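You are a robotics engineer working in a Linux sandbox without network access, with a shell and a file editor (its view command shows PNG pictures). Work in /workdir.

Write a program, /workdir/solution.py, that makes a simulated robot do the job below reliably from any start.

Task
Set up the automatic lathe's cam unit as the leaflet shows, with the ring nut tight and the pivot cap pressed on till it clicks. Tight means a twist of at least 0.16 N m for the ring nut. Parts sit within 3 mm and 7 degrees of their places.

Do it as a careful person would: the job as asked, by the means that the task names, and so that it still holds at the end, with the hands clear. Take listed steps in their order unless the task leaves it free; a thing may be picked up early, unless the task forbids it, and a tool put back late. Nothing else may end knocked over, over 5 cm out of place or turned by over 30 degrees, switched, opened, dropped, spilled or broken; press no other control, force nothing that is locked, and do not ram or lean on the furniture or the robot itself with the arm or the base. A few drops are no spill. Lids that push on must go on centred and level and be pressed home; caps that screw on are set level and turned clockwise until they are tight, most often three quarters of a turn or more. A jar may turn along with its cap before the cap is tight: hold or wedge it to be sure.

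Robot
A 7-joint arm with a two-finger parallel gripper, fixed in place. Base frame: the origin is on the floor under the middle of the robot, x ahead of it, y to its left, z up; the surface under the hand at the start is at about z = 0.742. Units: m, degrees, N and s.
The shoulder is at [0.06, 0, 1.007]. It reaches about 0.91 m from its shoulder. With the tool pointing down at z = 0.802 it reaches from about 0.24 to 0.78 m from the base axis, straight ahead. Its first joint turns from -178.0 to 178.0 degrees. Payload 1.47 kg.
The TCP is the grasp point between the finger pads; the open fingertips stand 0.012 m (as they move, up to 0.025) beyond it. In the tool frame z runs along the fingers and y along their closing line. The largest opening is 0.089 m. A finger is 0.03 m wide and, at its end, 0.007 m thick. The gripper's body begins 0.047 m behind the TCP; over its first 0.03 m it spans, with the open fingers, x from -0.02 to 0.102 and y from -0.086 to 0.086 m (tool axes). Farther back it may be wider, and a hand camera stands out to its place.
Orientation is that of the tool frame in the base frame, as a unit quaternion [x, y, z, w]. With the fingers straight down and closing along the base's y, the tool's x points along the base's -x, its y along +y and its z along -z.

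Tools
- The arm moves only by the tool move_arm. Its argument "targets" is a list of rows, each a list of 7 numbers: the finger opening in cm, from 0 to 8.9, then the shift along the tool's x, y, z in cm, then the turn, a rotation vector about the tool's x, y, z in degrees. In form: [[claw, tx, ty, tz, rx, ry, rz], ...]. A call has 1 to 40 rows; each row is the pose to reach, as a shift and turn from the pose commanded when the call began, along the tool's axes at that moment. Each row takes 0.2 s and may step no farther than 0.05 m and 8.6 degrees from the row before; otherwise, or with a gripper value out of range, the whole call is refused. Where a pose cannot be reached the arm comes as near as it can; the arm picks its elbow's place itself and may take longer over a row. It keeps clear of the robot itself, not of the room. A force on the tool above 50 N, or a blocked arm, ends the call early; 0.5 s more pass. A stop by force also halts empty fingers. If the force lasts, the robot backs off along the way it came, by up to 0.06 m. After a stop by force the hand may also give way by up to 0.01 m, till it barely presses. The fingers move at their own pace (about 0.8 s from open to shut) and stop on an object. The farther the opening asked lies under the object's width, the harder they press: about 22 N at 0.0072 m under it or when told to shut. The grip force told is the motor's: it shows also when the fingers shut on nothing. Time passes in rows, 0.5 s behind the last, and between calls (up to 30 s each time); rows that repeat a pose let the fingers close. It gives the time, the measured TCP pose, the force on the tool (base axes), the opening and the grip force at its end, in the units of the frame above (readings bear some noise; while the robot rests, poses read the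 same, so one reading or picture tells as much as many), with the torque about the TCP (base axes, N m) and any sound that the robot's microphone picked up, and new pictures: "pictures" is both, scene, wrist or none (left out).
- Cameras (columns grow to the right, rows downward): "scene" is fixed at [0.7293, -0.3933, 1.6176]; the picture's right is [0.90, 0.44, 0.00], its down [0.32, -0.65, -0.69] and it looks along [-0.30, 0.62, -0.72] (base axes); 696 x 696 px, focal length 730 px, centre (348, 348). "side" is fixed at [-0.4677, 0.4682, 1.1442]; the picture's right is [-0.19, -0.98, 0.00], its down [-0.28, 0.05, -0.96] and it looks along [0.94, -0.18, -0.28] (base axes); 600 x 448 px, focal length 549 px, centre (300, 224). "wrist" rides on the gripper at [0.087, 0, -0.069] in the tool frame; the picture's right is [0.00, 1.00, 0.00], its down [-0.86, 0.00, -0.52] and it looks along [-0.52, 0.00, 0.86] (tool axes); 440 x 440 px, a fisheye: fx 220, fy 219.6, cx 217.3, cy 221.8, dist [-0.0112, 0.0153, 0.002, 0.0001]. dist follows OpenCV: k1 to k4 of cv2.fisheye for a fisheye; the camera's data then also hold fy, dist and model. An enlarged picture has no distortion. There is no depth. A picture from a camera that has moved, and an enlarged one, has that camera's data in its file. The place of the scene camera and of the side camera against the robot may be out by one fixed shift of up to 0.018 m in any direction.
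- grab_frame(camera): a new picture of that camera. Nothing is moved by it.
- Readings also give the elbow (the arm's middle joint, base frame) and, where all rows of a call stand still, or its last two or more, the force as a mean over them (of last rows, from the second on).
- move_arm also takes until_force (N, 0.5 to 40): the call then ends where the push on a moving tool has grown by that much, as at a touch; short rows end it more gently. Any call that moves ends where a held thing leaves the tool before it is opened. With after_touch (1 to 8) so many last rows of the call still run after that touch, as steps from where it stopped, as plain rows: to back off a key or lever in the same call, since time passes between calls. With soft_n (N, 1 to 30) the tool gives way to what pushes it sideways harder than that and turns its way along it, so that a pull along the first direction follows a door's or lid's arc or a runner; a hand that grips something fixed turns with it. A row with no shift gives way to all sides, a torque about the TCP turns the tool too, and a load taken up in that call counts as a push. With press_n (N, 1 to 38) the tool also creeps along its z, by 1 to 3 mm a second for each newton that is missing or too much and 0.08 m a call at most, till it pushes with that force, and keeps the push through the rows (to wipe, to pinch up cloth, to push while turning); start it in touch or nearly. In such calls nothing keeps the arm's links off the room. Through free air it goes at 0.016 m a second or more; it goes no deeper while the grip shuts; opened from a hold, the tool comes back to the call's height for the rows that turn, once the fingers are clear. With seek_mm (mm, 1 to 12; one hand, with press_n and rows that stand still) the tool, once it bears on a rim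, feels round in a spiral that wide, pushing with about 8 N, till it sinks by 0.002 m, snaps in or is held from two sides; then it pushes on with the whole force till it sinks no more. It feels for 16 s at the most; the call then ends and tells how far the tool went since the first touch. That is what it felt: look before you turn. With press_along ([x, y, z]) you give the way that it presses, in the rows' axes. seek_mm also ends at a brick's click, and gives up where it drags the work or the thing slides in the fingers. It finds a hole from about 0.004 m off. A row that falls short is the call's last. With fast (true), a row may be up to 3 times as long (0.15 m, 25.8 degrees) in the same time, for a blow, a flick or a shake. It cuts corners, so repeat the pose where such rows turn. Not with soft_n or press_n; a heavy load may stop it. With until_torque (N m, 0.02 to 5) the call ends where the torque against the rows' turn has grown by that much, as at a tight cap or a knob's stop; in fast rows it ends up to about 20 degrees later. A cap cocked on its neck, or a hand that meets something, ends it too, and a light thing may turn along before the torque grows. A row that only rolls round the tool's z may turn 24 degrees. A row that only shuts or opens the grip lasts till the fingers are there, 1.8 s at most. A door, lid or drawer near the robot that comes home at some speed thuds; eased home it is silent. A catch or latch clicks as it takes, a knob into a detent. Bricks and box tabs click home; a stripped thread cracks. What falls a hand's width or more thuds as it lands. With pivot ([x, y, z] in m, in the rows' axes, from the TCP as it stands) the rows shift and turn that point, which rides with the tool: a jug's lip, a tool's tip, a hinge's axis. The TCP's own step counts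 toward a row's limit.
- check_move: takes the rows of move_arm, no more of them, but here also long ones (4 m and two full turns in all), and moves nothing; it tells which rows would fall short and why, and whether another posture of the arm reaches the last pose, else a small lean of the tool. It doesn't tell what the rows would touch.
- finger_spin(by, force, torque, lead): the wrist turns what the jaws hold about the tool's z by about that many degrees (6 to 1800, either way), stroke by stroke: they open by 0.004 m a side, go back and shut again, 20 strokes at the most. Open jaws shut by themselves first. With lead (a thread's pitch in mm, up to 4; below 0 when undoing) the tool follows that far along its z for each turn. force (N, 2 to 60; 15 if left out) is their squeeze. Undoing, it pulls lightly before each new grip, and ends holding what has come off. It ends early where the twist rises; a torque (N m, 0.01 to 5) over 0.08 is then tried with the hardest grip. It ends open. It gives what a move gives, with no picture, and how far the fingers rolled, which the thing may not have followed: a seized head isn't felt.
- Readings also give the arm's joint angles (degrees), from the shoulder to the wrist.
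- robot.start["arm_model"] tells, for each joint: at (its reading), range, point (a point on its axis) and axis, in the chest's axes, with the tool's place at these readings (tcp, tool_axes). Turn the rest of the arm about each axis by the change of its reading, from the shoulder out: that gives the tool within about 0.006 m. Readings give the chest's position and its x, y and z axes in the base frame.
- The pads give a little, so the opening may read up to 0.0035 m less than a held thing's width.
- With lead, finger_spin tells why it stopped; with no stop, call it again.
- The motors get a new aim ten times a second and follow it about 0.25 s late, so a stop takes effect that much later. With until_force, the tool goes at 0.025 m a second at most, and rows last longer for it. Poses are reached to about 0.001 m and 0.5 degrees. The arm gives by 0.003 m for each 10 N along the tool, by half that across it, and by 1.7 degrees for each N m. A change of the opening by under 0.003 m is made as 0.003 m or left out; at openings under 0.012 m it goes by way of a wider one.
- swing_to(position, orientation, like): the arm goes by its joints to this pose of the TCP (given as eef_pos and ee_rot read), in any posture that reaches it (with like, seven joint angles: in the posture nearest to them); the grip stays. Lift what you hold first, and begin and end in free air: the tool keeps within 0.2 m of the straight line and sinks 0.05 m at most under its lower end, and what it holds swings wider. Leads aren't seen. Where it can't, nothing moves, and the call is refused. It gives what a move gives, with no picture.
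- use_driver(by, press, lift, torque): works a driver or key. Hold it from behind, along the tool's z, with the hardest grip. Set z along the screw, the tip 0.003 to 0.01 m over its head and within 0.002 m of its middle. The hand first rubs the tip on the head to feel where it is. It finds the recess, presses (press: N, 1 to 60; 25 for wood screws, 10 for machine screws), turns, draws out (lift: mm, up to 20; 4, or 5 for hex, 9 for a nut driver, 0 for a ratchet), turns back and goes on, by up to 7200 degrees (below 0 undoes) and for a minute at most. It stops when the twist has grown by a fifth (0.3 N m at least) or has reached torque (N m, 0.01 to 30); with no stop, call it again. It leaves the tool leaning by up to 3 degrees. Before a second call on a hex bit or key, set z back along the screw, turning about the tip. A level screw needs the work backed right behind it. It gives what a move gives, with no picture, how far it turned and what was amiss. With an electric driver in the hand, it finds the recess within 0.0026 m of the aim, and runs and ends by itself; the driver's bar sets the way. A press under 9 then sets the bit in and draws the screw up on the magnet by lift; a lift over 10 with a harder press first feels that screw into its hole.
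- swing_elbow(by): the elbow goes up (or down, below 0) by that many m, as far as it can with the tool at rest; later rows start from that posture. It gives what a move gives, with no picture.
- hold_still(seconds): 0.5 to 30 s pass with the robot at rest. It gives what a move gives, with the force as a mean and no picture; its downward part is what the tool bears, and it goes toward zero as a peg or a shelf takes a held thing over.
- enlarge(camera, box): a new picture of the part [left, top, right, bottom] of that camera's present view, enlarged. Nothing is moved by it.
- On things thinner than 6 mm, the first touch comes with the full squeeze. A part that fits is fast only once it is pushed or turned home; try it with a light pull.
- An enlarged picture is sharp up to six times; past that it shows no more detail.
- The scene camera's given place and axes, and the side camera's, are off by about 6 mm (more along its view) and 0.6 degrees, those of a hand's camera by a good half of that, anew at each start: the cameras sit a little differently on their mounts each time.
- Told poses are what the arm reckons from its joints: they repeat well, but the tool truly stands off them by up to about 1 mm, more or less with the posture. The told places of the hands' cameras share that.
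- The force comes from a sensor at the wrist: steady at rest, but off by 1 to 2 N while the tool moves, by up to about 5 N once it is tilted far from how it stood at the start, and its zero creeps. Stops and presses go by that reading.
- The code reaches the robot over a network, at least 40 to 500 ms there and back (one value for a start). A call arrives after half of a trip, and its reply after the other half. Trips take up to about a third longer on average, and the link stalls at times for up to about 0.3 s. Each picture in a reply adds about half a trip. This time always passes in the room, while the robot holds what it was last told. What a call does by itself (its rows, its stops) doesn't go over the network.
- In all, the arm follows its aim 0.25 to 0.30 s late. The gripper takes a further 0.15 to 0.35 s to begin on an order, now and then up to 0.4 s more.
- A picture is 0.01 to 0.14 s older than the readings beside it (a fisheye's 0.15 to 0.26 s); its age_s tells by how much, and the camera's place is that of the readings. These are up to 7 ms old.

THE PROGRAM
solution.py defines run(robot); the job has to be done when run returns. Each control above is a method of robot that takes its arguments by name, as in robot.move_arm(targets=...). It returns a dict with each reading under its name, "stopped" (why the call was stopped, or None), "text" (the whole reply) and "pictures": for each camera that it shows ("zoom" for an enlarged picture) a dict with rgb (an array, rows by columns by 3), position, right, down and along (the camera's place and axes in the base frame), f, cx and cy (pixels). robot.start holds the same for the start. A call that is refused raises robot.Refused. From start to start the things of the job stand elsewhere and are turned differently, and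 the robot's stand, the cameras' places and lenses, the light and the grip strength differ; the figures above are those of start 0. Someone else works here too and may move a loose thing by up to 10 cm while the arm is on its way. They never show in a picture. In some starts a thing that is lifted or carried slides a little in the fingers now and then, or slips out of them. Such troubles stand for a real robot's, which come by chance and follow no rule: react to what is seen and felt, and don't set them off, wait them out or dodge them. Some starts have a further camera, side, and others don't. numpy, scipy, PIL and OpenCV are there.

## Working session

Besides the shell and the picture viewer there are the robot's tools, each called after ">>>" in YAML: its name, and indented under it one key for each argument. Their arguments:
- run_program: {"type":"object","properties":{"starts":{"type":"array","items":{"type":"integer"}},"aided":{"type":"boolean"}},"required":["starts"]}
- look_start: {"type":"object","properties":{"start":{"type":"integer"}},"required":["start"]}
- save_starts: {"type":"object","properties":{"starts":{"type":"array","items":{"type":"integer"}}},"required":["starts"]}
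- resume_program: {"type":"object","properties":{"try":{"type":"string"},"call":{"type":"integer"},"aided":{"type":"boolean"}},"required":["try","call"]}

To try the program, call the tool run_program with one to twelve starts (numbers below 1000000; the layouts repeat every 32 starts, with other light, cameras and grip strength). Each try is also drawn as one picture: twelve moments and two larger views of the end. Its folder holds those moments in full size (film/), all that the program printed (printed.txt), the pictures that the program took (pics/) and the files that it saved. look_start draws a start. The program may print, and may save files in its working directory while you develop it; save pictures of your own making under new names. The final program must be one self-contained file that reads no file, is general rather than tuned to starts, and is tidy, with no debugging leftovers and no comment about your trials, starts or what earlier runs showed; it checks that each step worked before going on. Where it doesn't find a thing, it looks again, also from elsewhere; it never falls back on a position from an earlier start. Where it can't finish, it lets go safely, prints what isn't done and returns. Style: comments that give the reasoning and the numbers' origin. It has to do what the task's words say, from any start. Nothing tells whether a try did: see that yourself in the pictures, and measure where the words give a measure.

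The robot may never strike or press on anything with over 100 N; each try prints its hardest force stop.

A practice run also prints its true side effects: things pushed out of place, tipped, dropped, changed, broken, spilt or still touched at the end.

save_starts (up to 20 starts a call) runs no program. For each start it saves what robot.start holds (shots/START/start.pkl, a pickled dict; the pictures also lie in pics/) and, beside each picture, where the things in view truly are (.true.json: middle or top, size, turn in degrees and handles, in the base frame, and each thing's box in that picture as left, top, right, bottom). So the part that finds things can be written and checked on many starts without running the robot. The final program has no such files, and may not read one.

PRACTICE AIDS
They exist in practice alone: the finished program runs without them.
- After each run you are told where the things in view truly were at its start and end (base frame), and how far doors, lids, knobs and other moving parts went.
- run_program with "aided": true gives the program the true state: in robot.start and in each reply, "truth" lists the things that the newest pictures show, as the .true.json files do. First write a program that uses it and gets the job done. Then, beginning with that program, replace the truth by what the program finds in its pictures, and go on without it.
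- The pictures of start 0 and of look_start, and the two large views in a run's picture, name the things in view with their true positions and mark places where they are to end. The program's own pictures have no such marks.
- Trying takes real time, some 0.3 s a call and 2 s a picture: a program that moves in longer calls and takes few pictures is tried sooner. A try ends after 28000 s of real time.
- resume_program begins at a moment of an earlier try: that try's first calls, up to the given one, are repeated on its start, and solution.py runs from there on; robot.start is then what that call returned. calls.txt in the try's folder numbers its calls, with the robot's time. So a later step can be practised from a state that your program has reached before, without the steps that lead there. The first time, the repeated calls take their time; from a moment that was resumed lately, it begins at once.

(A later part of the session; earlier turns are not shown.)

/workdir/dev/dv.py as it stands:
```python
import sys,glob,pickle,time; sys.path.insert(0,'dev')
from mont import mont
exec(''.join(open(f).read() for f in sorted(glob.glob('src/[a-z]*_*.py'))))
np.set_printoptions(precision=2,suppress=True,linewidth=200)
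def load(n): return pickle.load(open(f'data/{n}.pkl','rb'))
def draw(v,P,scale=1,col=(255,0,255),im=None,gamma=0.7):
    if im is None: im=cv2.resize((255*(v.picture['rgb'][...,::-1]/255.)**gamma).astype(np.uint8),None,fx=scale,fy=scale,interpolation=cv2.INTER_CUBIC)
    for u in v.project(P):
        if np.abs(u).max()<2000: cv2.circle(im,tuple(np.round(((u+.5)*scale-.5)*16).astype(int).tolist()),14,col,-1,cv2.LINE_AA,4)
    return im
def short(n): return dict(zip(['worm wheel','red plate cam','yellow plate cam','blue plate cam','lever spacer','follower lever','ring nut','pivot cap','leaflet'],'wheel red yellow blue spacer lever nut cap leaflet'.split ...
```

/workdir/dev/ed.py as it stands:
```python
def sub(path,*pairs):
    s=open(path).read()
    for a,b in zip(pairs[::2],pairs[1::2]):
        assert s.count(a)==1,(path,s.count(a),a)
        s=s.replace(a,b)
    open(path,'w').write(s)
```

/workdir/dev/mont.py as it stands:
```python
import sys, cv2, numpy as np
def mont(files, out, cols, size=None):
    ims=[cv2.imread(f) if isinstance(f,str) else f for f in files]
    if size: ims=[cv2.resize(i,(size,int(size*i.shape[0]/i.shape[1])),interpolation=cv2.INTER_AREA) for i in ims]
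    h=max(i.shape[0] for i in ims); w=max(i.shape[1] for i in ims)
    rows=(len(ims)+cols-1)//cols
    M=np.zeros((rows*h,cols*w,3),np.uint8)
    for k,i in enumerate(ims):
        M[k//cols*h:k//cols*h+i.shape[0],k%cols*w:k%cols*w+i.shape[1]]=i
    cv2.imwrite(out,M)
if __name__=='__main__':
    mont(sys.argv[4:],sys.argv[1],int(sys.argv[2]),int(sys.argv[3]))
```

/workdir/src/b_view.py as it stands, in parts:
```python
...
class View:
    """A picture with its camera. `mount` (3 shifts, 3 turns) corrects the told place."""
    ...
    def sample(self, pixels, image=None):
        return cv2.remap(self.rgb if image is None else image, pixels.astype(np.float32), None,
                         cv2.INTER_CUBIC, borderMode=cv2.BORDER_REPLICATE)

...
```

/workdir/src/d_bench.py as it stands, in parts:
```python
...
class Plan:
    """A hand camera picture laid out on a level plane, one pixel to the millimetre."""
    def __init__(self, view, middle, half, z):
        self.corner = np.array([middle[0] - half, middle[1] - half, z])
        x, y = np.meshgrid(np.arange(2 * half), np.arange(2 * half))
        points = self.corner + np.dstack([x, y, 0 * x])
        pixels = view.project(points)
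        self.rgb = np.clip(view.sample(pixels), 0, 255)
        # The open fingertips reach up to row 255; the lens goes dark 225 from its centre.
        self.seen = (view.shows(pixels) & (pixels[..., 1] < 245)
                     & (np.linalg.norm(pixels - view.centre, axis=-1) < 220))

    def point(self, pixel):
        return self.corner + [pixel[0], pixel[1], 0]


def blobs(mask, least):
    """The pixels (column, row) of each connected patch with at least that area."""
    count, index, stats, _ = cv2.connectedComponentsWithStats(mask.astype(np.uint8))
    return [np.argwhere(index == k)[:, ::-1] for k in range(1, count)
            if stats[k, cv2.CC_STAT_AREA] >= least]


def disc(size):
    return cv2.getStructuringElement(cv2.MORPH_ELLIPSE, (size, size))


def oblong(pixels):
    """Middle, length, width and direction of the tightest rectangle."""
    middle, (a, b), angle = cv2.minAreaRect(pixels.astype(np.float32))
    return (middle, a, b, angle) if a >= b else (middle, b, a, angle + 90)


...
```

View /workdir/view/a.png

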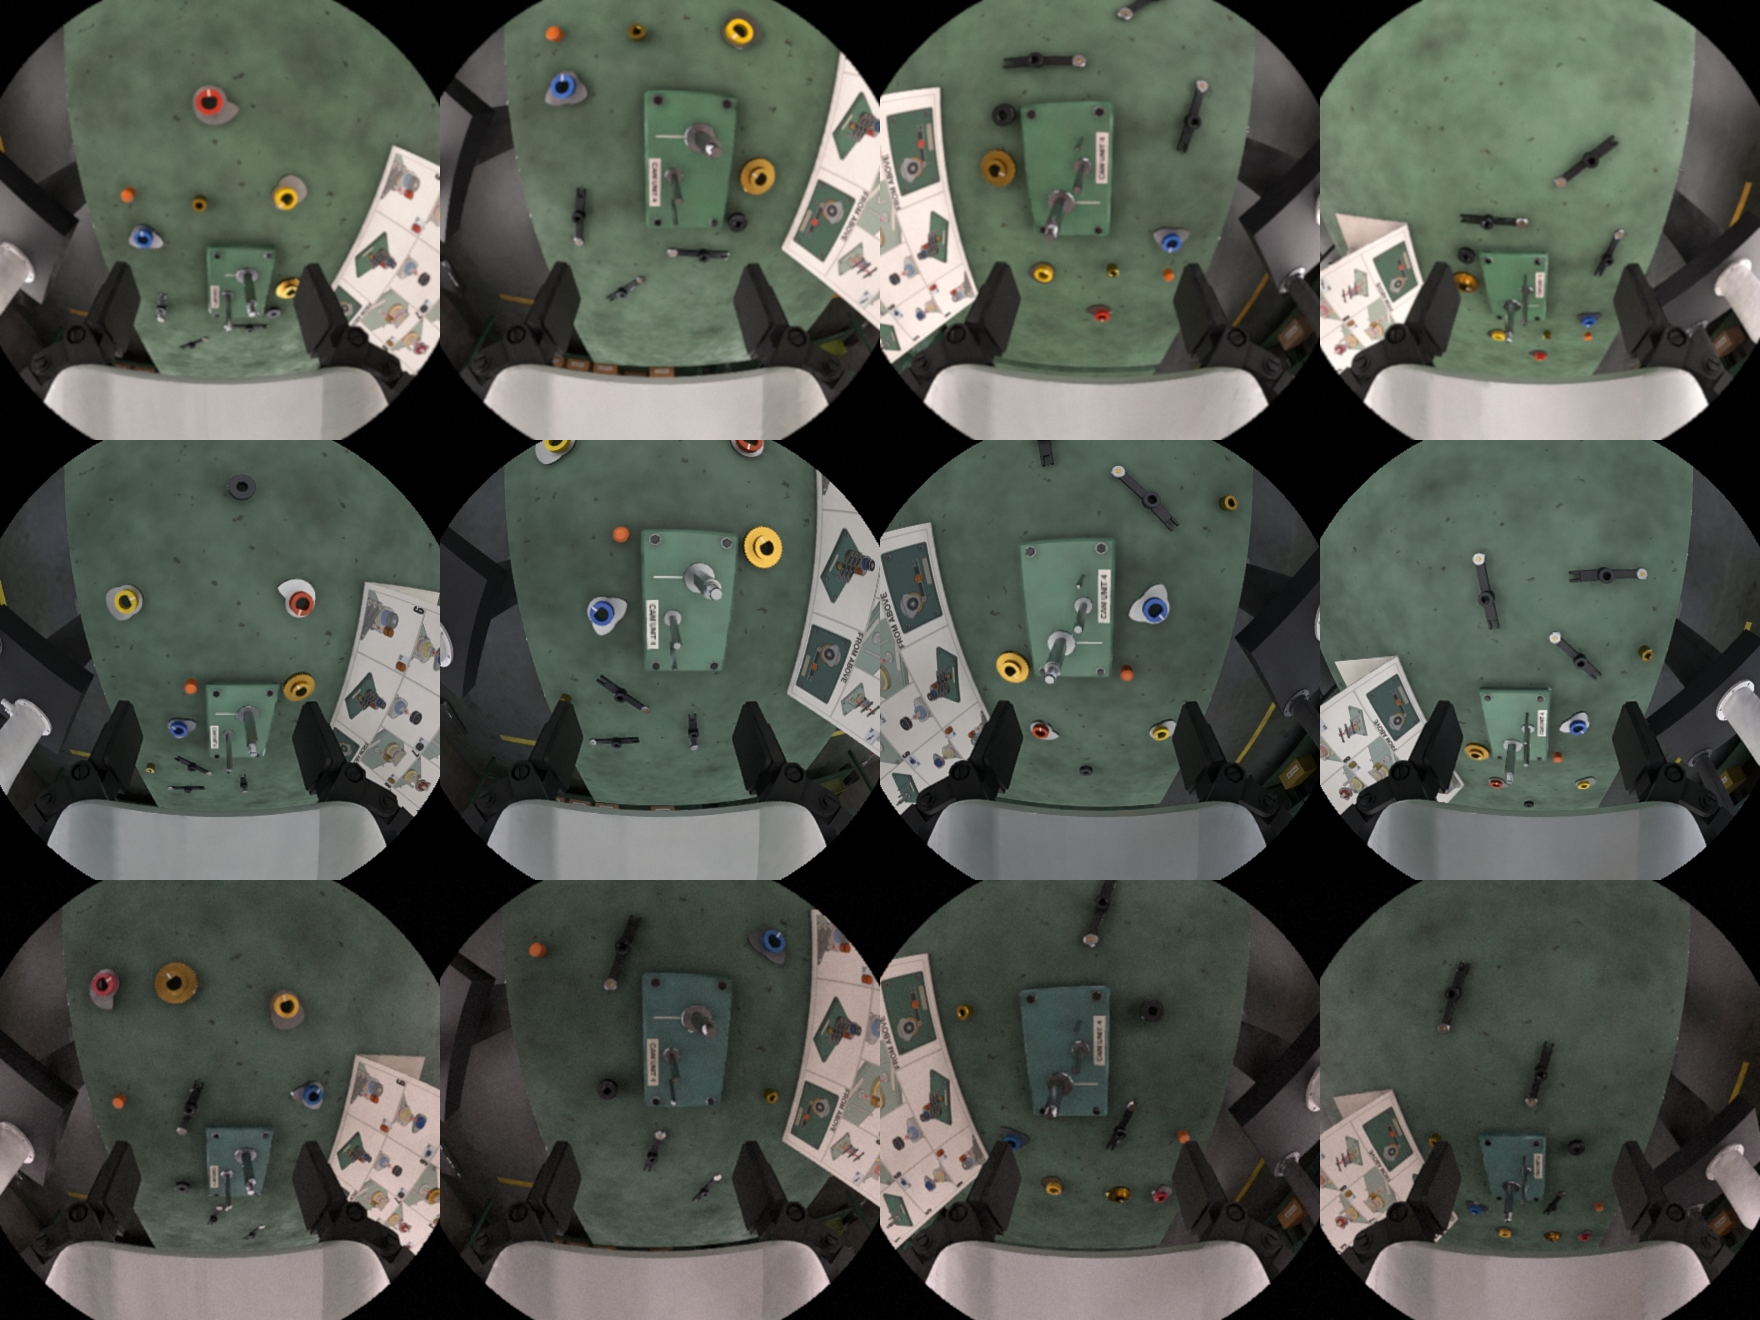

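>>> run_program:
  starts: [0,2,3,6,7,8,10,11,12,13,14,15]
  aided: true

```text
start 0: the program ran to its end; ended at 58 s after 35 calls; force stops 0; side effects: none; picture: runs/008_start0/film.png
truly, at the start (base frame, m): worm wheel middle [0.551, 0.414, 0.75], turned 55.0 degrees; red plate cam middle [0.262, 0.526, 0.749], turned 115.0 degrees; yellow plate cam middle [0.368, 0.655, 0.749], turned -22.0 degrees; blue plate cam middle [0.331, 0.276, 0.749], turned 8.0 degrees; lever spacer middle [0.259, 0.257, 0.75], turned -43.0 degrees; follower lever middle [0.411, 0.207, 0.749], turned 77.0 degrees; follower lever middle [0.593, 0.123, 0.749], turned 12.0 degrees; follower lever middle [0.784, 0.131, 0.749], turned -10.0 degrees; ring nut middle [0.644, 0.189, 0.749], turned -42.0 degrees; pivot cap middle [0.49, 0.193, 0.75], turned 155.0 degrees
truly, at the end (base frame, m): worm wheel middle [0.551, 0.414, 0.75], turned 55.0 degrees; red plate cam middle [0.262, 0.526, 0.749], turned 115.0 degrees; yellow plate cam middle [0.368, 0.655, 0.749], turned -22.0 degrees; blue plate cam middle [0.331, 0.276, 0.749], turned 8.0 degrees; lever spacer middle [0.259, 0.257, 0.75], turned -43.0 degrees; follower lever middle [0.411, 0.207, 0.749], turned 77.0 degrees; follower lever middle [0.593, 0.123, 0.749], turned 12.0 degrees; follower lever middle [0.784, 0.131, 0.749], turned -10.0 degrees; ring nut middle [0.644, 0.189, 0.749], turned -42.0 degrees; pivot cap middle [0.49, 0.193, 0.75], turned 155.0 degrees; leaflet middle [0.703, 0.507, 0.873], turned -34.0 degrees
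label [546.45 218.03 757.3 ] 138.57633590698242 1.038915546123798 [0.711340206185567, 1.0]
1.0 1.0 1.0 1.0 1.0 [538.79 298.08 756.3  318.54   0.     0.  ] 1.0077155160993365 [ 1.82 -0.98 -3.65 -0.19 -0.32 -0.09] 0.059099641228810895 bench 740.8834170025196 [0.742, 0.758]

start 2: the program ran to its end; ended at 53 s after 35 calls; force stops 0; side effects: none; picture: runs/008_start2/film.png
truly, at the start (base frame, m): worm wheel middle [0.287, 0.522, 0.749], turned 34.0 degrees; red plate cam middle [0.395, 0.315, 0.749], turned 93.0 degrees; yellow plate cam middle [0.315, 0.623, 0.749], turned -26.0 degrees; blue plate cam middle [0.161, 0.631, 0.749], turned -167.0 degrees; lever spacer middle [0.442, 0.235, 0.749], turned 55.0 degrees; follower lever middle [0.509, 0.278, 0.749], turned -17.0 degrees; follower lever middle [0.78, 0.26, 0.749], turned 25.0 degrees; follower lever middle [0.703, 0.36, 0.749], turned 159.0 degrees; ring nut middle [0.373, 0.509, 0.749], turned -124.0 degrees; pivot cap middle [0.613, 0.212, 0.75], turned -124.0 degrees
truly, at the end (base frame, m): worm wheel middle [0.287, 0.522, 0.749], turned 34.0 degrees; red plate cam middle [0.395, 0.315, 0.749], turned 93.0 degrees; yellow plate cam middle [0.315, 0.623, 0.749], turned -26.0 degrees; blue plate cam middle [0.161, 0.631, 0.749], turned -167.0 degrees; lever spacer middle [0.442, 0.235, 0.749], turned 55.0 degrees; follower lever middle [0.509, 0.278, 0.749], turned -17.0 degrees; follower lever middle [0.78, 0.26, 0.749], turned 25.0 degrees; follower lever middle [0.703, 0.36, 0.749], turned 159.0 degrees; ring nut middle [0.373, 0.509, 0.749], turned -124.0 degrees; pivot cap middle [0.613, 0.212, 0.75], turned -124.0 degrees; leaflet middle [0.544,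 0.666, 0.869], turned -28.0 degrees
label [470.32 402.47 757.3 ] 140.90614700317383 1.0611865703876202 [0.7216494845360825, 1.0]
1.0 1.0 1.0 1.0 1.0 [458.63 485.86 756.09 320.57   0.     0.  ] 1.0317604244665841 [ 1.91 -1.5  -0.08 -0.02 -0.36 -0.01] 0.04689164429930817 bench 740.3007182474297 [0.741, 0.758]

start 3: the program ran to its end; ended at 49 s after 35 calls; force stops 0; side effects: none; picture: runs/008_start3/film.png
truly, at the start (base frame, m): worm wheel middle [0.594, 0.528, 0.757], turned -145.0 degrees; red plate cam middle [0.405, 0.617, 0.756], turned -124.0 degrees; yellow plate cam middle [0.195, 0.696, 0.756], turned -107.0 degrees; blue plate cam middle [0.21, 0.478, 0.756], turned -26.0 degrees; lever spacer middle [0.659, 0.293, 0.757], turned 54.0 degrees; follower lever middle [0.723, 0.427, 0.756], turned -39.0 degrees; follower lever middle [0.508, 0.315, 0.756], turned -84.0 degrees; follower lever middle [0.655, 0.366, 0.756], turned -118.0 degrees; ring nut middle [0.612, 0.444, 0.756], turned -12.0 degrees; pivot cap middle [0.382, 0.383, 0.757], turned -136.0 degrees
truly, at the end (base frame, m): worm wheel middle [0.594, 0.528, 0.757], turned -145.0 degrees; red plate cam middle [0.405, 0.617, 0.756], turned -124.0 degrees; yellow plate cam middle [0.195, 0.696, 0.756], turned -107.0 degrees; blue plate cam middle [0.21, 0.478, 0.756], turned -26.0 degrees; lever spacer middle [0.659, 0.293, 0.757], turned 54.0 degrees; follower lever middle [0.723, 0.427, 0.756], turned -39.0 degrees; follower lever middle [0.508, 0.315, 0.756], turned -84.0 degrees; follower lever middle [0.655, 0.366, 0.756], turned -118.0 degrees; ring nut middle [0.612, 0.444, 0.756], turned -12.0 degrees; pivot cap middle [0.382, 0.383,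 0.757], turned -136.0 degrees; leaflet middle [0.717, 0.632, 0.873], turned -44.0 degrees
label [480.69 453.03 757.3 ] 137.29060745239258 1.1174229548527643 [0.7216494845360825, 1.0]
0.96 1.0 0.92 1.0 1.0 [461.62 533.99 763.89 316.82   0.     0.  ] 1.050315857247182 [-0.39  0.97  4.13 -0.16 -0.23  0.16] 0.0402486983358961 bench 747.8183074241691 [0.748, 0.765]

start 6: the program ran to its end; ended at 55 s after 35 calls; force stops 0; side effects: none; picture: runs/008_start6/film.png
truly, at the start (base frame, m): worm wheel middle [0.777, 0.086, 0.74], turned 23.0 degrees; red plate cam middle [0.704, 0.344, 0.74], turned 30.0 degrees; yellow plate cam middle [0.608, 0.45, 0.74], turned -179.0 degrees; blue plate cam middle [0.571, 0.274, 0.74], turned 127.0 degrees; lever spacer middle [0.474, 0.036, 0.74], turned 140.0 degrees; follower lever middle [0.603, -0.11, 0.74], turned -66.0 degrees; follower lever middle [0.522, -0.221, 0.74], turned 148.0 degrees; follower lever middle [0.742, -0.211, 0.74], turned 25.0 degrees; ring nut middle [0.533, 0.093, 0.74], turned 91.0 degrees; pivot cap middle [0.652, -0.195, 0.741], turned 133.0 degrees
truly, at the end (base frame, m): worm wheel middle [0.777, 0.086, 0.74], turned 23.0 degrees; red plate cam middle [0.704, 0.344, 0.74], turned 30.0 degrees; yellow plate cam middle [0.608, 0.45, 0.74], turned -179.0 degrees; blue plate cam middle [0.571, 0.274, 0.74], turned 127.0 degrees; lever spacer middle [0.474, 0.036, 0.74], turned 140.0 degrees; follower lever middle [0.603, -0.11, 0.74], turned -66.0 degrees; follower lever middle [0.522, -0.221, 0.74], turned 148.0 degrees; follower lever middle [0.742, -0.211, 0.74], turned 25.0 degrees; ring nut middle [0.533, 0.093, 0.74], turned 91.0 degrees; pivot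 cap middle [0.652, -0.195, 0.741], turned 133.0 degrees; leaflet middle [1.001, 0.062, 0.858], turned -98.0 degrees
label [645.32  52.29 757.3 ] 90.0 0.999999765249399 [0.711340206185567, 1.0]
1.0 1.0 1.0 1.0 1.0 [702.32 110.47 747.64 269.77   0.     0.  ] 1.0072504388455985 [-1.42  1.1   1.36 -0.09  0.21 -0.06] 0.04577742399210223 bench 732.2279052392076 [0.732, 0.749]

start 7: the program ran to its end; ended at 49 s after 35 calls; force stops 0; side effects: none; picture: runs/008_start7/film.png
truly, at the start (base frame, m): worm wheel middle [0.371, 0.375, 0.742], turned 33.0 degrees; red plate cam middle [0.342, 0.591, 0.741], turned -139.0 degrees; yellow plate cam middle [0.313, 0.445, 0.741], turned -133.0 degrees; blue plate cam middle [0.52, 0.574, 0.741], turned 43.0 degrees; lever spacer middle [0.263, 0.399, 0.742], turned 101.0 degrees; follower lever middle [0.452, 0.3, 0.741], turned 163.0 degrees; follower lever middle [0.581, 0.277, 0.741], turned 60.0 degrees; follower lever middle [0.575, 0.373, 0.741], turned -132.0 degrees; ring nut middle [0.227, 0.587, 0.741], turned -135.0 degrees; pivot cap middle [0.755, 0.218, 0.743], turned -66.0 degrees
truly, at the end (base frame, m): worm wheel middle [0.371, 0.375, 0.742], turned 33.0 degrees; red plate cam middle [0.342, 0.591, 0.741], turned -139.0 degrees; yellow plate cam middle [0.313, 0.445, 0.741], turned -133.0 degrees; blue plate cam middle [0.52, 0.574, 0.741], turned 43.0 degrees; lever spacer middle [0.263, 0.399, 0.742], turned 101.0 degrees; follower lever middle [0.452, 0.3, 0.741], turned 163.0 degrees; follower lever middle [0.581, 0.277, 0.741], turned 60.0 degrees; follower lever middle [0.575, 0.373, 0.741], turned -132.0 degrees; ring nut middle [0.227, 0.587, 0.741],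 turned -135.0 degrees; pivot cap middle [0.755, 0.218, 0.743], turned -66.0 degrees; leaflet middle [0.577, 0.767, 0.863], turned -30.0 degrees
label [466.61 429.68 757.3 ] 140.01311492919922 1.0513744647686298 [0.7319587628865979, 1.0]
1.0 1.0 1.0 1.0 1.0 [459.23 516.55 749.86 320.19   0.     0.  ] 1.0516697812141724 [ 0.12 -1.52 -0.34  0.09  0.    0.04] 0.04336533710708394 bench 733.7704780279953 [0.734, 0.751]

start 8: the program ran to its end; ended at 48 s after 35 calls; force stops 0; side effects: none; picture: runs/008_start8/film.png
truly, at the start (base frame, m): worm wheel middle [0.638, 0.412, 0.757], turned 16.0 degrees; red plate cam middle [0.698, 0.27, 0.756], turned 110.0 degrees; yellow plate cam middle [0.54, 0.114, 0.756], turned 23.0 degrees; blue plate cam middle [0.458, 0.443, 0.756], turned 97.0 degrees; lever spacer middle [0.785, 0.155, 0.757], turned -157.0 degrees; follower lever middle [0.566, -0.048, 0.756], turned -27.0 degrees; follower lever middle [0.75, 0.015, 0.756], turned 106.0 degrees; follower lever middle [0.707, -0.159, 0.756], turned 125.0 degrees; ring nut middle [0.725, 0.192, 0.756], turned 80.0 degrees; pivot cap middle [0.484, -0.085, 0.758], turned 55.0 degrees
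truly, at the end (base frame, m): worm wheel middle [0.638, 0.412, 0.757], turned 16.0 degrees; red plate cam middle [0.698, 0.27, 0.756], turned 110.0 degrees; yellow plate cam middle [0.54, 0.114, 0.756], turned 23.0 degrees; blue plate cam middle [0.458, 0.443, 0.756], turned 97.0 degrees; lever spacer middle [0.785, 0.155, 0.757], turned -157.0 degrees; follower lever middle [0.566, -0.048, 0.756], turned -27.0 degrees; follower lever middle [0.75, 0.015, 0.756], turned 106.0 degrees; follower lever middle [0.707, -0.159, 0.756], turned 125.0 degrees; ring nut middle [0.725, 0.192, 0.756], turned 80.0 degrees; pivot cap middle [0.484, -0.085, 0.758], turned 55.0 degrees; leaflet middle [0.924, 0.188, 0.887], turned -85.0 degrees
label [606.53 113.28 757.3 ] 96.2034478187561 1.1008737417367789 [0.7422680412371134, 1.0]
0.98 1.0 0.91 1.0 1.0 [644.72 184.87 764.11 275.75   0.     0.  ] 1.0164473391312794 [-1.75 -0.24  9.69 -0.12 -0.29  0.17] 0.05407171579061958 bench 748.5580220790238 [0.749, 0.766]

start 10: the program ran to its end; ended at 48 s after 35 calls; force stops 0; side effects: none; picture: runs/008_start10/film.png
truly, at the start (base frame, m): worm wheel middle [0.231, 0.587, 0.74], turned -51.0 degrees; red plate cam middle [0.356, 0.285, 0.739], turned 125.0 degrees; yellow plate cam middle [0.343, 0.472, 0.739], turned -49.0 degrees; blue plate cam middle [0.322, 0.186, 0.739], turned 103.0 degrees; lever spacer middle [0.458, 0.092, 0.74], turned 91.0 degrees; follower lever middle [0.619, 0.064, 0.739], turned -127.0 degrees; follower lever middle [0.627, 0.263, 0.739], turned 135.0 degrees; follower lever middle [0.43, 0.16, 0.739], turned 38.0 degrees; ring nut middle [0.156, 0.361, 0.739], turned -74.0 degrees; pivot cap middle [0.351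, 0.37, 0.741], turned 33.0 degrees
truly, at the end (base frame, m): worm wheel middle [0.231, 0.587, 0.74], turned -51.0 degrees; red plate cam middle [0.356, 0.285, 0.739], turned 125.0 degrees; yellow plate cam middle [0.343, 0.472, 0.739], turned -49.0 degrees; blue plate cam middle [0.322, 0.186, 0.739], turned 103.0 degrees; lever spacer middle [0.458, 0.092, 0.74], turned 91.0 degrees; follower lever middle [0.619, 0.064, 0.739], turned -127.0 degrees; follower lever middle [0.627, 0.263, 0.739], turned 135.0 degrees; follower lever middle [0.43, 0.16, 0.739], turned 38.0 degrees; ring nut middle [0.156, 0.361, 0.739], turned -74.0 degrees; pivot cap middle [0.351, 0.37, 0.741], turned 33.0 degrees; leaflet middle [0.62, 0.535, 0.874], turned -55.0 degrees
label [456.65 264.99 757.3 ] 130.6012954711914 1.0429349459134616 [0.7010309278350515, 1.0]
1.0 1.0 1.0 1.0 1.0 [460.32 344.49 747.25 310.41   0.     0.  ] 1.0249995075058953 [ 2.08 -1.32  8.25 -0.11  0.22  0.1 ] 0.04659797829187715 bench 731.5716080846303 [0.731, 0.749]

start 11: the program ran to its end; ended at 45 s after 35 calls; force stops 0; side effects: none; picture: runs/008_start11/film.png
truly, at the start (base frame, m): worm wheel middle [0.321, 0.345, 0.757], turned 49.0 degrees; red plate cam middle [0.268, 0.527, 0.756], turned -153.0 degrees; yellow plate cam middle [0.153, 0.697, 0.756], turned -74.0 degrees; blue plate cam middle [0.367, 0.578, 0.756], turned 66.0 degrees; lever spacer middle [0.21, 0.421, 0.757], turned -93.0 degrees; follower lever middle [0.608, 0.202, 0.756], turned 30.0 degrees; follower lever middle [0.665, 0.31, 0.756], turned -165.0 degrees; follower lever middle [0.402, 0.308, 0.756], turned -166.0 degrees; ring nut middle [0.386, 0.669, 0.756], turned 146.0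 degrees; pivot cap middle [0.322, 0.436, 0.758], turned -11.0 degrees
truly, at the end (base frame, m): worm wheel middle [0.321, 0.345, 0.757], turned 49.0 degrees; red plate cam middle [0.268, 0.527, 0.756], turned -153.0 degrees; yellow plate cam middle [0.153, 0.697, 0.756], turned -74.0 degrees; blue plate cam middle [0.367, 0.578, 0.756], turned 66.0 degrees; lever spacer middle [0.21, 0.421, 0.757], turned -93.0 degrees; follower lever middle [0.608, 0.202, 0.756], turned 30.0 degrees; follower lever middle [0.665, 0.31, 0.756], turned -165.0 degrees; follower lever middle [0.402, 0.308, 0.756], turned -166.0 degrees; ring nut middle [0.386, 0.669, 0.756], turned 146.0 degrees; pivot cap middle [0.322, 0.436, 0.758], turned -11.0 degrees; leaflet middle [0.661, 0.651, 0.874], turned -50.0 degrees
label [476.24 380.36 757.3 ] 140.44033432006836 1.0875975388746995 [0.7010309278350515, 1.0]
1.0 1.0 0.97 1.0 1.0 [459.3  456.49 763.92 320.56   0.     0.  ] 1.0312742644273774 [ 2.38  2.84  4.19 -0.08 -0.02 -0.17] 0.04659084370408686 bench 748.1393825729737 [0.749, 0.766]

start 12: the program ran to its end; ended at 59 s after 35 calls; force stops 0; side effects: none; picture: runs/008_start12/film.png
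truly, at the start (base frame, m): worm wheel middle [0.383, 0.573, 0.747], turned -4.0 degrees; red plate cam middle [0.285, 0.343, 0.746], turned -89.0 degrees; yellow plate cam middle [0.242, 0.679, 0.746], turned -31.0 degrees; blue plate cam middle [0.254, 0.44, 0.746], turned -7.0 degrees; lever spacer middle [0.463, 0.34, 0.747], turned -72.0 degrees; follower lever middle [0.484, 0.144, 0.746], turned 141.0 degrees; follower lever middle [0.53, 0.22, 0.746], turned 97.0 degrees; follower lever middle [0.39, 0.237, 0.746], turned 0.0 degrees; ring nut middle [0.053, 0.542, 0.746], turned 130.0 degrees; pivot cap middle [0.522, 0.339, 0.748], turned 101.0 degrees; leaflet middle [0.646, 0.614, 0.879], turned -49.0 degrees
truly, at the end (base frame, m): worm wheel middle [0.383, 0.573, 0.747], turned -4.0 degrees; red plate cam middle [0.285, 0.343, 0.746], turned -89.0 degrees; yellow plate cam middle [0.242, 0.679, 0.746], turned -31.0 degrees; blue plate cam middle [0.254, 0.44, 0.746], turned -7.0 degrees; lever spacer middle [0.463, 0.34, 0.747], turned -72.0 degrees; follower lever middle [0.484, 0.144, 0.746], turned 141.0 degrees; follower lever middle [0.53, 0.22, 0.746], turned 97.0 degrees; follower lever middle [0.39, 0.237, 0.746], turned 0.0 degrees; ring nut middle [0.053, 0.542, 0.746], turned 130.0 degrees; pivot cap middle [0.522, 0.339, 0.748], turned 101.0 degrees; leaflet middle [0.646, 0.614, 0.879], turned -49.0 degrees
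label [389.35 382.69 757.3 ] 133.09084701538086 1.0256418081430287 [0.7010309278350515, 1.0]
1.0 1.0 0.98 1.0 1.0 [388.66 468.65 754.5  313.34   0.     0.  ] 1.0125032164699441 [-3.53 -2.33  0.96  0.3   0.38 -0.11] 0.04195893002121024 bench 739.0073703091172 [0.739, 0.756]

start 13: the program ran to its end; ended at 56 s after 35 calls; force stops 0; side effects: none; picture: runs/008_start13/film.png
truly, at the start (base frame, m): worm wheel middle [0.372, 0.563, 0.746], turned -2.0 degrees; red plate cam middle [0.248, 0.518, 0.745], turned 86.0 degrees; yellow plate cam middle [0.213, 0.407, 0.745], turned 109.0 degrees; blue plate cam middle [0.111, 0.605, 0.745], turned 2.0 degrees; lever spacer middle [0.395, 0.271, 0.746], turned -8.0 degrees; follower lever middle [0.404, 0.329, 0.745], turned -47.0 degrees; follower lever middle [0.496, 0.14, 0.745], turned 131.0 degrees; follower lever middle [0.587, 0.327, 0.745], turned -116.0 degrees; ring nut middle [0.286, 0.707, 0.745], turned 17.0 degrees; pivot cap middle [0.513, 0.197, 0.746], turned 7.0 degrees; leaflet middle [0.574, 0.695, 0.864], turned -27.0 degrees
truly, at the end (base frame, m): worm wheel middle [0.372, 0.563, 0.746], turned -2.0 degrees; red plate cam middle [0.248, 0.518, 0.745], turned 86.0 degrees; yellow plate cam middle [0.213, 0.407, 0.745], turned 109.0 degrees; blue plate cam middle [0.111, 0.605, 0.745], turned 2.0 degrees; lever spacer middle [0.395, 0.271, 0.746], turned -8.0 degrees; follower lever middle [0.404, 0.329, 0.745], turned -47.0 degrees; follower lever middle [0.496, 0.14, 0.745], turned 131.0 degrees; follower lever middle [0.587, 0.327, 0.745], turned -116.0 degrees; ring nut middle [0.286, 0.707, 0.745], turned 17.0 degrees; pivot cap middle [0.513,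 0.197, 0.746], turned 7.0 degrees; leaflet middle [0.574, 0.695, 0.864], turned -27.0 degrees
label [425.35 394.28 757.3 ] 136.84760665893555 1.113947237454928 [0.7216494845360825, 1.0]
1.0 1.0 1.0 1.0 1.0 [425.61 475.7  752.62 316.86   0.     0.  ] 1.0104733938369697 [ 0.09 -1.2  -0.23 -0.03  0.13 -0.16] 0.04136713249080741 bench 737.1556698449372 [0.737, 0.754]

start 14: the program ran to its end; ended at 58 s after 35 calls; force stops 0; side effects: none; picture: runs/008_start14/film.png
truly, at the start (base frame, m): worm wheel middle [0.134, 0.391, 0.757], turned 105.0 degrees; red plate cam middle [0.264, 0.349, 0.756], turned 135.0 degrees; yellow plate cam middle [0.125, 0.792, 0.756], turned -57.0 degrees; blue plate cam middle [0.09, 0.552, 0.756], turned 149.0 degrees; lever spacer middle [0.286, 0.59, 0.757], turned 42.0 degrees; follower lever middle [0.264, 0.248, 0.756], turned 141.0 degrees; follower lever middle [0.628, 0.406, 0.756], turned -19.0 degrees; follower lever middle [0.491, 0.305, 0.756], turned 11.0 degrees; ring nut middle [0.357, 0.185, 0.756], turned -34.0 degrees; pivot cap middle [0.471, 0.448, 0.758], turned 128.0 degrees
truly, at the end (base frame, m): worm wheel middle [0.134, 0.391, 0.757], turned 105.0 degrees; red plate cam middle [0.264, 0.349, 0.756], turned 135.0 degrees; yellow plate cam middle [0.125, 0.792, 0.756], turned -57.0 degrees; blue plate cam middle [0.09, 0.552, 0.756], turned 149.0 degrees; lever spacer middle [0.286, 0.59, 0.757], turned 42.0 degrees; follower lever middle [0.264, 0.248, 0.756], turned 141.0 degrees; follower lever middle [0.628, 0.406, 0.756], turned -19.0 degrees; follower lever middle [0.491, 0.305, 0.756], turned 11.0 degrees; ring nut middle [0.357, 0.185, 0.756], turned -34.0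 degrees; pivot cap middle [0.471, 0.448, 0.758], turned 128.0 degrees; leaflet middle [0.459, 0.713, 0.875], turned -29.0 degrees
label [331.64 388.48 757.3 ] 139.1849136352539 1.0616691002478966 [0.7010309278350515, 1.0]
1.0 1.0 1.0 1.0 1.0 [322.83 475.1  764.61 318.74   0.     0.  ] 1.032578890961046 [ 2.44 -2.19 -3.84  0.28 -0.17  0.01] 0.10776473041639954 bench 748.8107338665276 [0.749, 0.766]

start 15: the program ran to its end; ended at 66 s after 35 calls; force stops 0; side effects: none; picture: runs/008_start15/film.png
truly, at the start (base frame, m): worm wheel middle [0.42, 0.556, 0.749], turned 152.0 degrees; red plate cam middle [0.438, 0.674, 0.748], turned -73.0 degrees; yellow plate cam middle [0.325, 0.481, 0.748], turned -71.0 degrees; blue plate cam middle [0.24, 0.541, 0.748], turned 135.0 degrees; lever spacer middle [0.539, 0.345, 0.749], turned -18.0 degrees; follower lever middle [0.474, 0.236, 0.748], turned -43.0 degrees; follower lever middle [0.562, 0.217, 0.748], turned -62.0 degrees; follower lever middle [0.738, 0.329, 0.748], turned -177.0 degrees; ring nut middle [0.328, 0.381, 0.748], turned -30.0 degrees; pivot cap middle [0.387, 0.36, 0.75], turned -175.0 degrees
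truly, at the end (base frame, m): worm wheel middle [0.42, 0.556, 0.749], turned 152.0 degrees; red plate cam middle [0.438, 0.674, 0.748], turned -73.0 degrees; yellow plate cam middle [0.325, 0.481, 0.748], turned -71.0 degrees; blue plate cam middle [0.24, 0.541, 0.748], turned 135.0 degrees; lever spacer middle [0.539, 0.345, 0.749], turned -18.0 degrees; follower lever middle [0.474, 0.236, 0.748], turned -43.0 degrees; follower lever middle [0.562, 0.217, 0.748], turned -62.0 degrees; follower lever middle [0.738, 0.329, 0.748], turned -177.0 degrees; ring nut middle [0.328, 0.381, 0.748], turned -30.0 degrees; pivot cap middle [0.387, 0.36, 0.75], turned -175.0 degrees; leaflet middle [0.677, 0.685, 0.876], turned -39.0 degrees
label [477.32 402.14 757.3 ] 130.2363624572754 1.071451157789964 [0.711340206185567, 1.0]
1.0 1.0 0.98 1.0 1.0 [482.8  490.42 757.19 309.89   0.     0.  ] 1.056790348658487 [-2.97 -1.05 -0.99  0.22  0.13  0.51] 0.05193066948621979 bench 741.018050123885 [0.741, 0.758]
```

```bash
cd /workdir; for s in 0 2 3 6 7 8 10 11 12 13 14 15; do cp runs/008_start$s/out.pkl data/c$s.pkl; done
python3 - <<'EOF'
import sys; sys.path.insert(0,'dev')
from ed import sub
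sub('src/d_bench.py',"""        self.rgb = np.clip(view.sample(pixels), 0, 255)
""","""        # The gripper's white shell fills the picture's foot and shows the colour cast.
        white = np.median(view.rgb[385:420, 150:290], axis=(0, 1))
        self.rgb = np.clip(view.sample(pixels) * white.mean() / white, 0, 255)
""")
EOF
cat >> src/d_bench.py <<'EOF'
class Colours:
    """A plan's pixels sorted by hue, which shadows and sheen change little."""

    def __init__(self, plan):
        red, green, blue = np.moveaxis(np.log(cv2.GaussianBlur(plan.rgb, (0, 0), 1.2) + 6), 2, 0)
        self.over_red, self.over_blue = green - red, green - blue
        greenish = plan.seen & (self.over_red > 0.12) & (self.over_blue > 0.05)
        bench = np.median(self.over_red[greenish]) if greenish.any() else 0.3
        self.warm = plan.seen & (self.over_red < 0.1) & (red - blue > 0.55)
        self.blue = plan.seen & (self.over_blue < -0.25) & (blue - red > 0.5)
        self.not_green = plan.seen & ((self.over_red < 0.45 * bench) | self.blue)


EOF
cat > dev/t1.py <<'EOF'
exec(open('dev/dv.py').read())
F={}; ims=[]
for c in (0,2,3,4,5,6,7,8,9,10,11,12,13,14,15):
    D=load(f'c{c}'); s=D['scale']
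    for j,d in enumerate([d for d in D['out'] if d['tag']=='survey']):
        v=View(d['pic'],D['mount']); P=Plan(v,d['frame'][0]+60*d['frame'][1][:,0],290,D['bench']+11); C=Colours(P)
        if j==1 and c in(3,6,7,9,13,14):
            im=(255*(P.rgb/255)**.7).astype(np.uint8)[...,::-1].copy(); im[C.not_green]=(255,0,255); im[C.warm]=(0,128,255); im[C.blue]=(255,0,0); im[~P.seen]//=3; ims.append(im)
        for px in blobs(C.warm,60)+blobs(C.blue,60):
            m,L,W,a=oblong(px); p=P.point(m)
            t=min(D['truth'],key=lambda t:np.linalg.norm(np.array(t['centre'][:2])*1000-p[:2]))
            if np.linalg.norm(np.array(t['centre'][:2])*1000-p[:2])<16 and cv2.erode(P.seen.astype(np.uint8),disc(7),borderValue=0)[px[:,1],px[:,0]].all():
                F.setdefault(t['name'],[]).append((L/s,W/s,np.median(C.over_red[px[:,1],px[:,0]]),np.median(C.over_blue[px[:,1],px[:,0]]),np.median((-C.over_red/(C.over_blue-C.over_red+1e-6))[px[:,1],px[:,0]])))
for k,f in F.items(): print(k,len(f),np.min(f,0),np.median(f,0),np.max(f,0))
mont(ims,'view/a.png',3,480)
EOF
python3 dev/t1.py
```

```text
lever spacer 27 [20.05 15.84 -0.25  0.61  0.14] [25.8  18.85 -0.2   0.68  0.23] [31.04 20.78 -0.13  0.95  0.29]
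red plate cam 22 [29.27 25.49 -0.98 -0.1   0.58] [32.6  28.92 -0.77  0.15  0.82] [41.74 32.7  -0.65  0.62  1.16]
blue plate cam 20 [28.64 25.8   0.25 -0.55  0.35] [32.15 28.19  0.33 -0.44  0.42] [36.05 31.04  0.46 -0.35  0.53]
pivot cap 24 [18.63 16.79 -0.68  0.22  0.37] [24.7  18.44 -0.56  0.55  0.48] [29.05 20.74 -0.46  1.    0.72]
worm wheel 24 [50.07 50.07 -0.36  0.57  0.09] [53.22 52.11 -0.23  0.81  0.22] [55.22 54.02 -0.09  1.07  0.3 ]
yellow plate cam 15 [30.3  29.15 -0.24  0.7   0.09] [33.45 30.62 -0.18  0.95  0.17] [45.13 32.47 -0.13  1.5   0.25]
leaflet 1 [15.4   8.4  -0.52  0.28  0.66] [15.4   8.4  -0.52  0.28  0.66] [15.4   8.4  -0.52  0.28  0.66]
```

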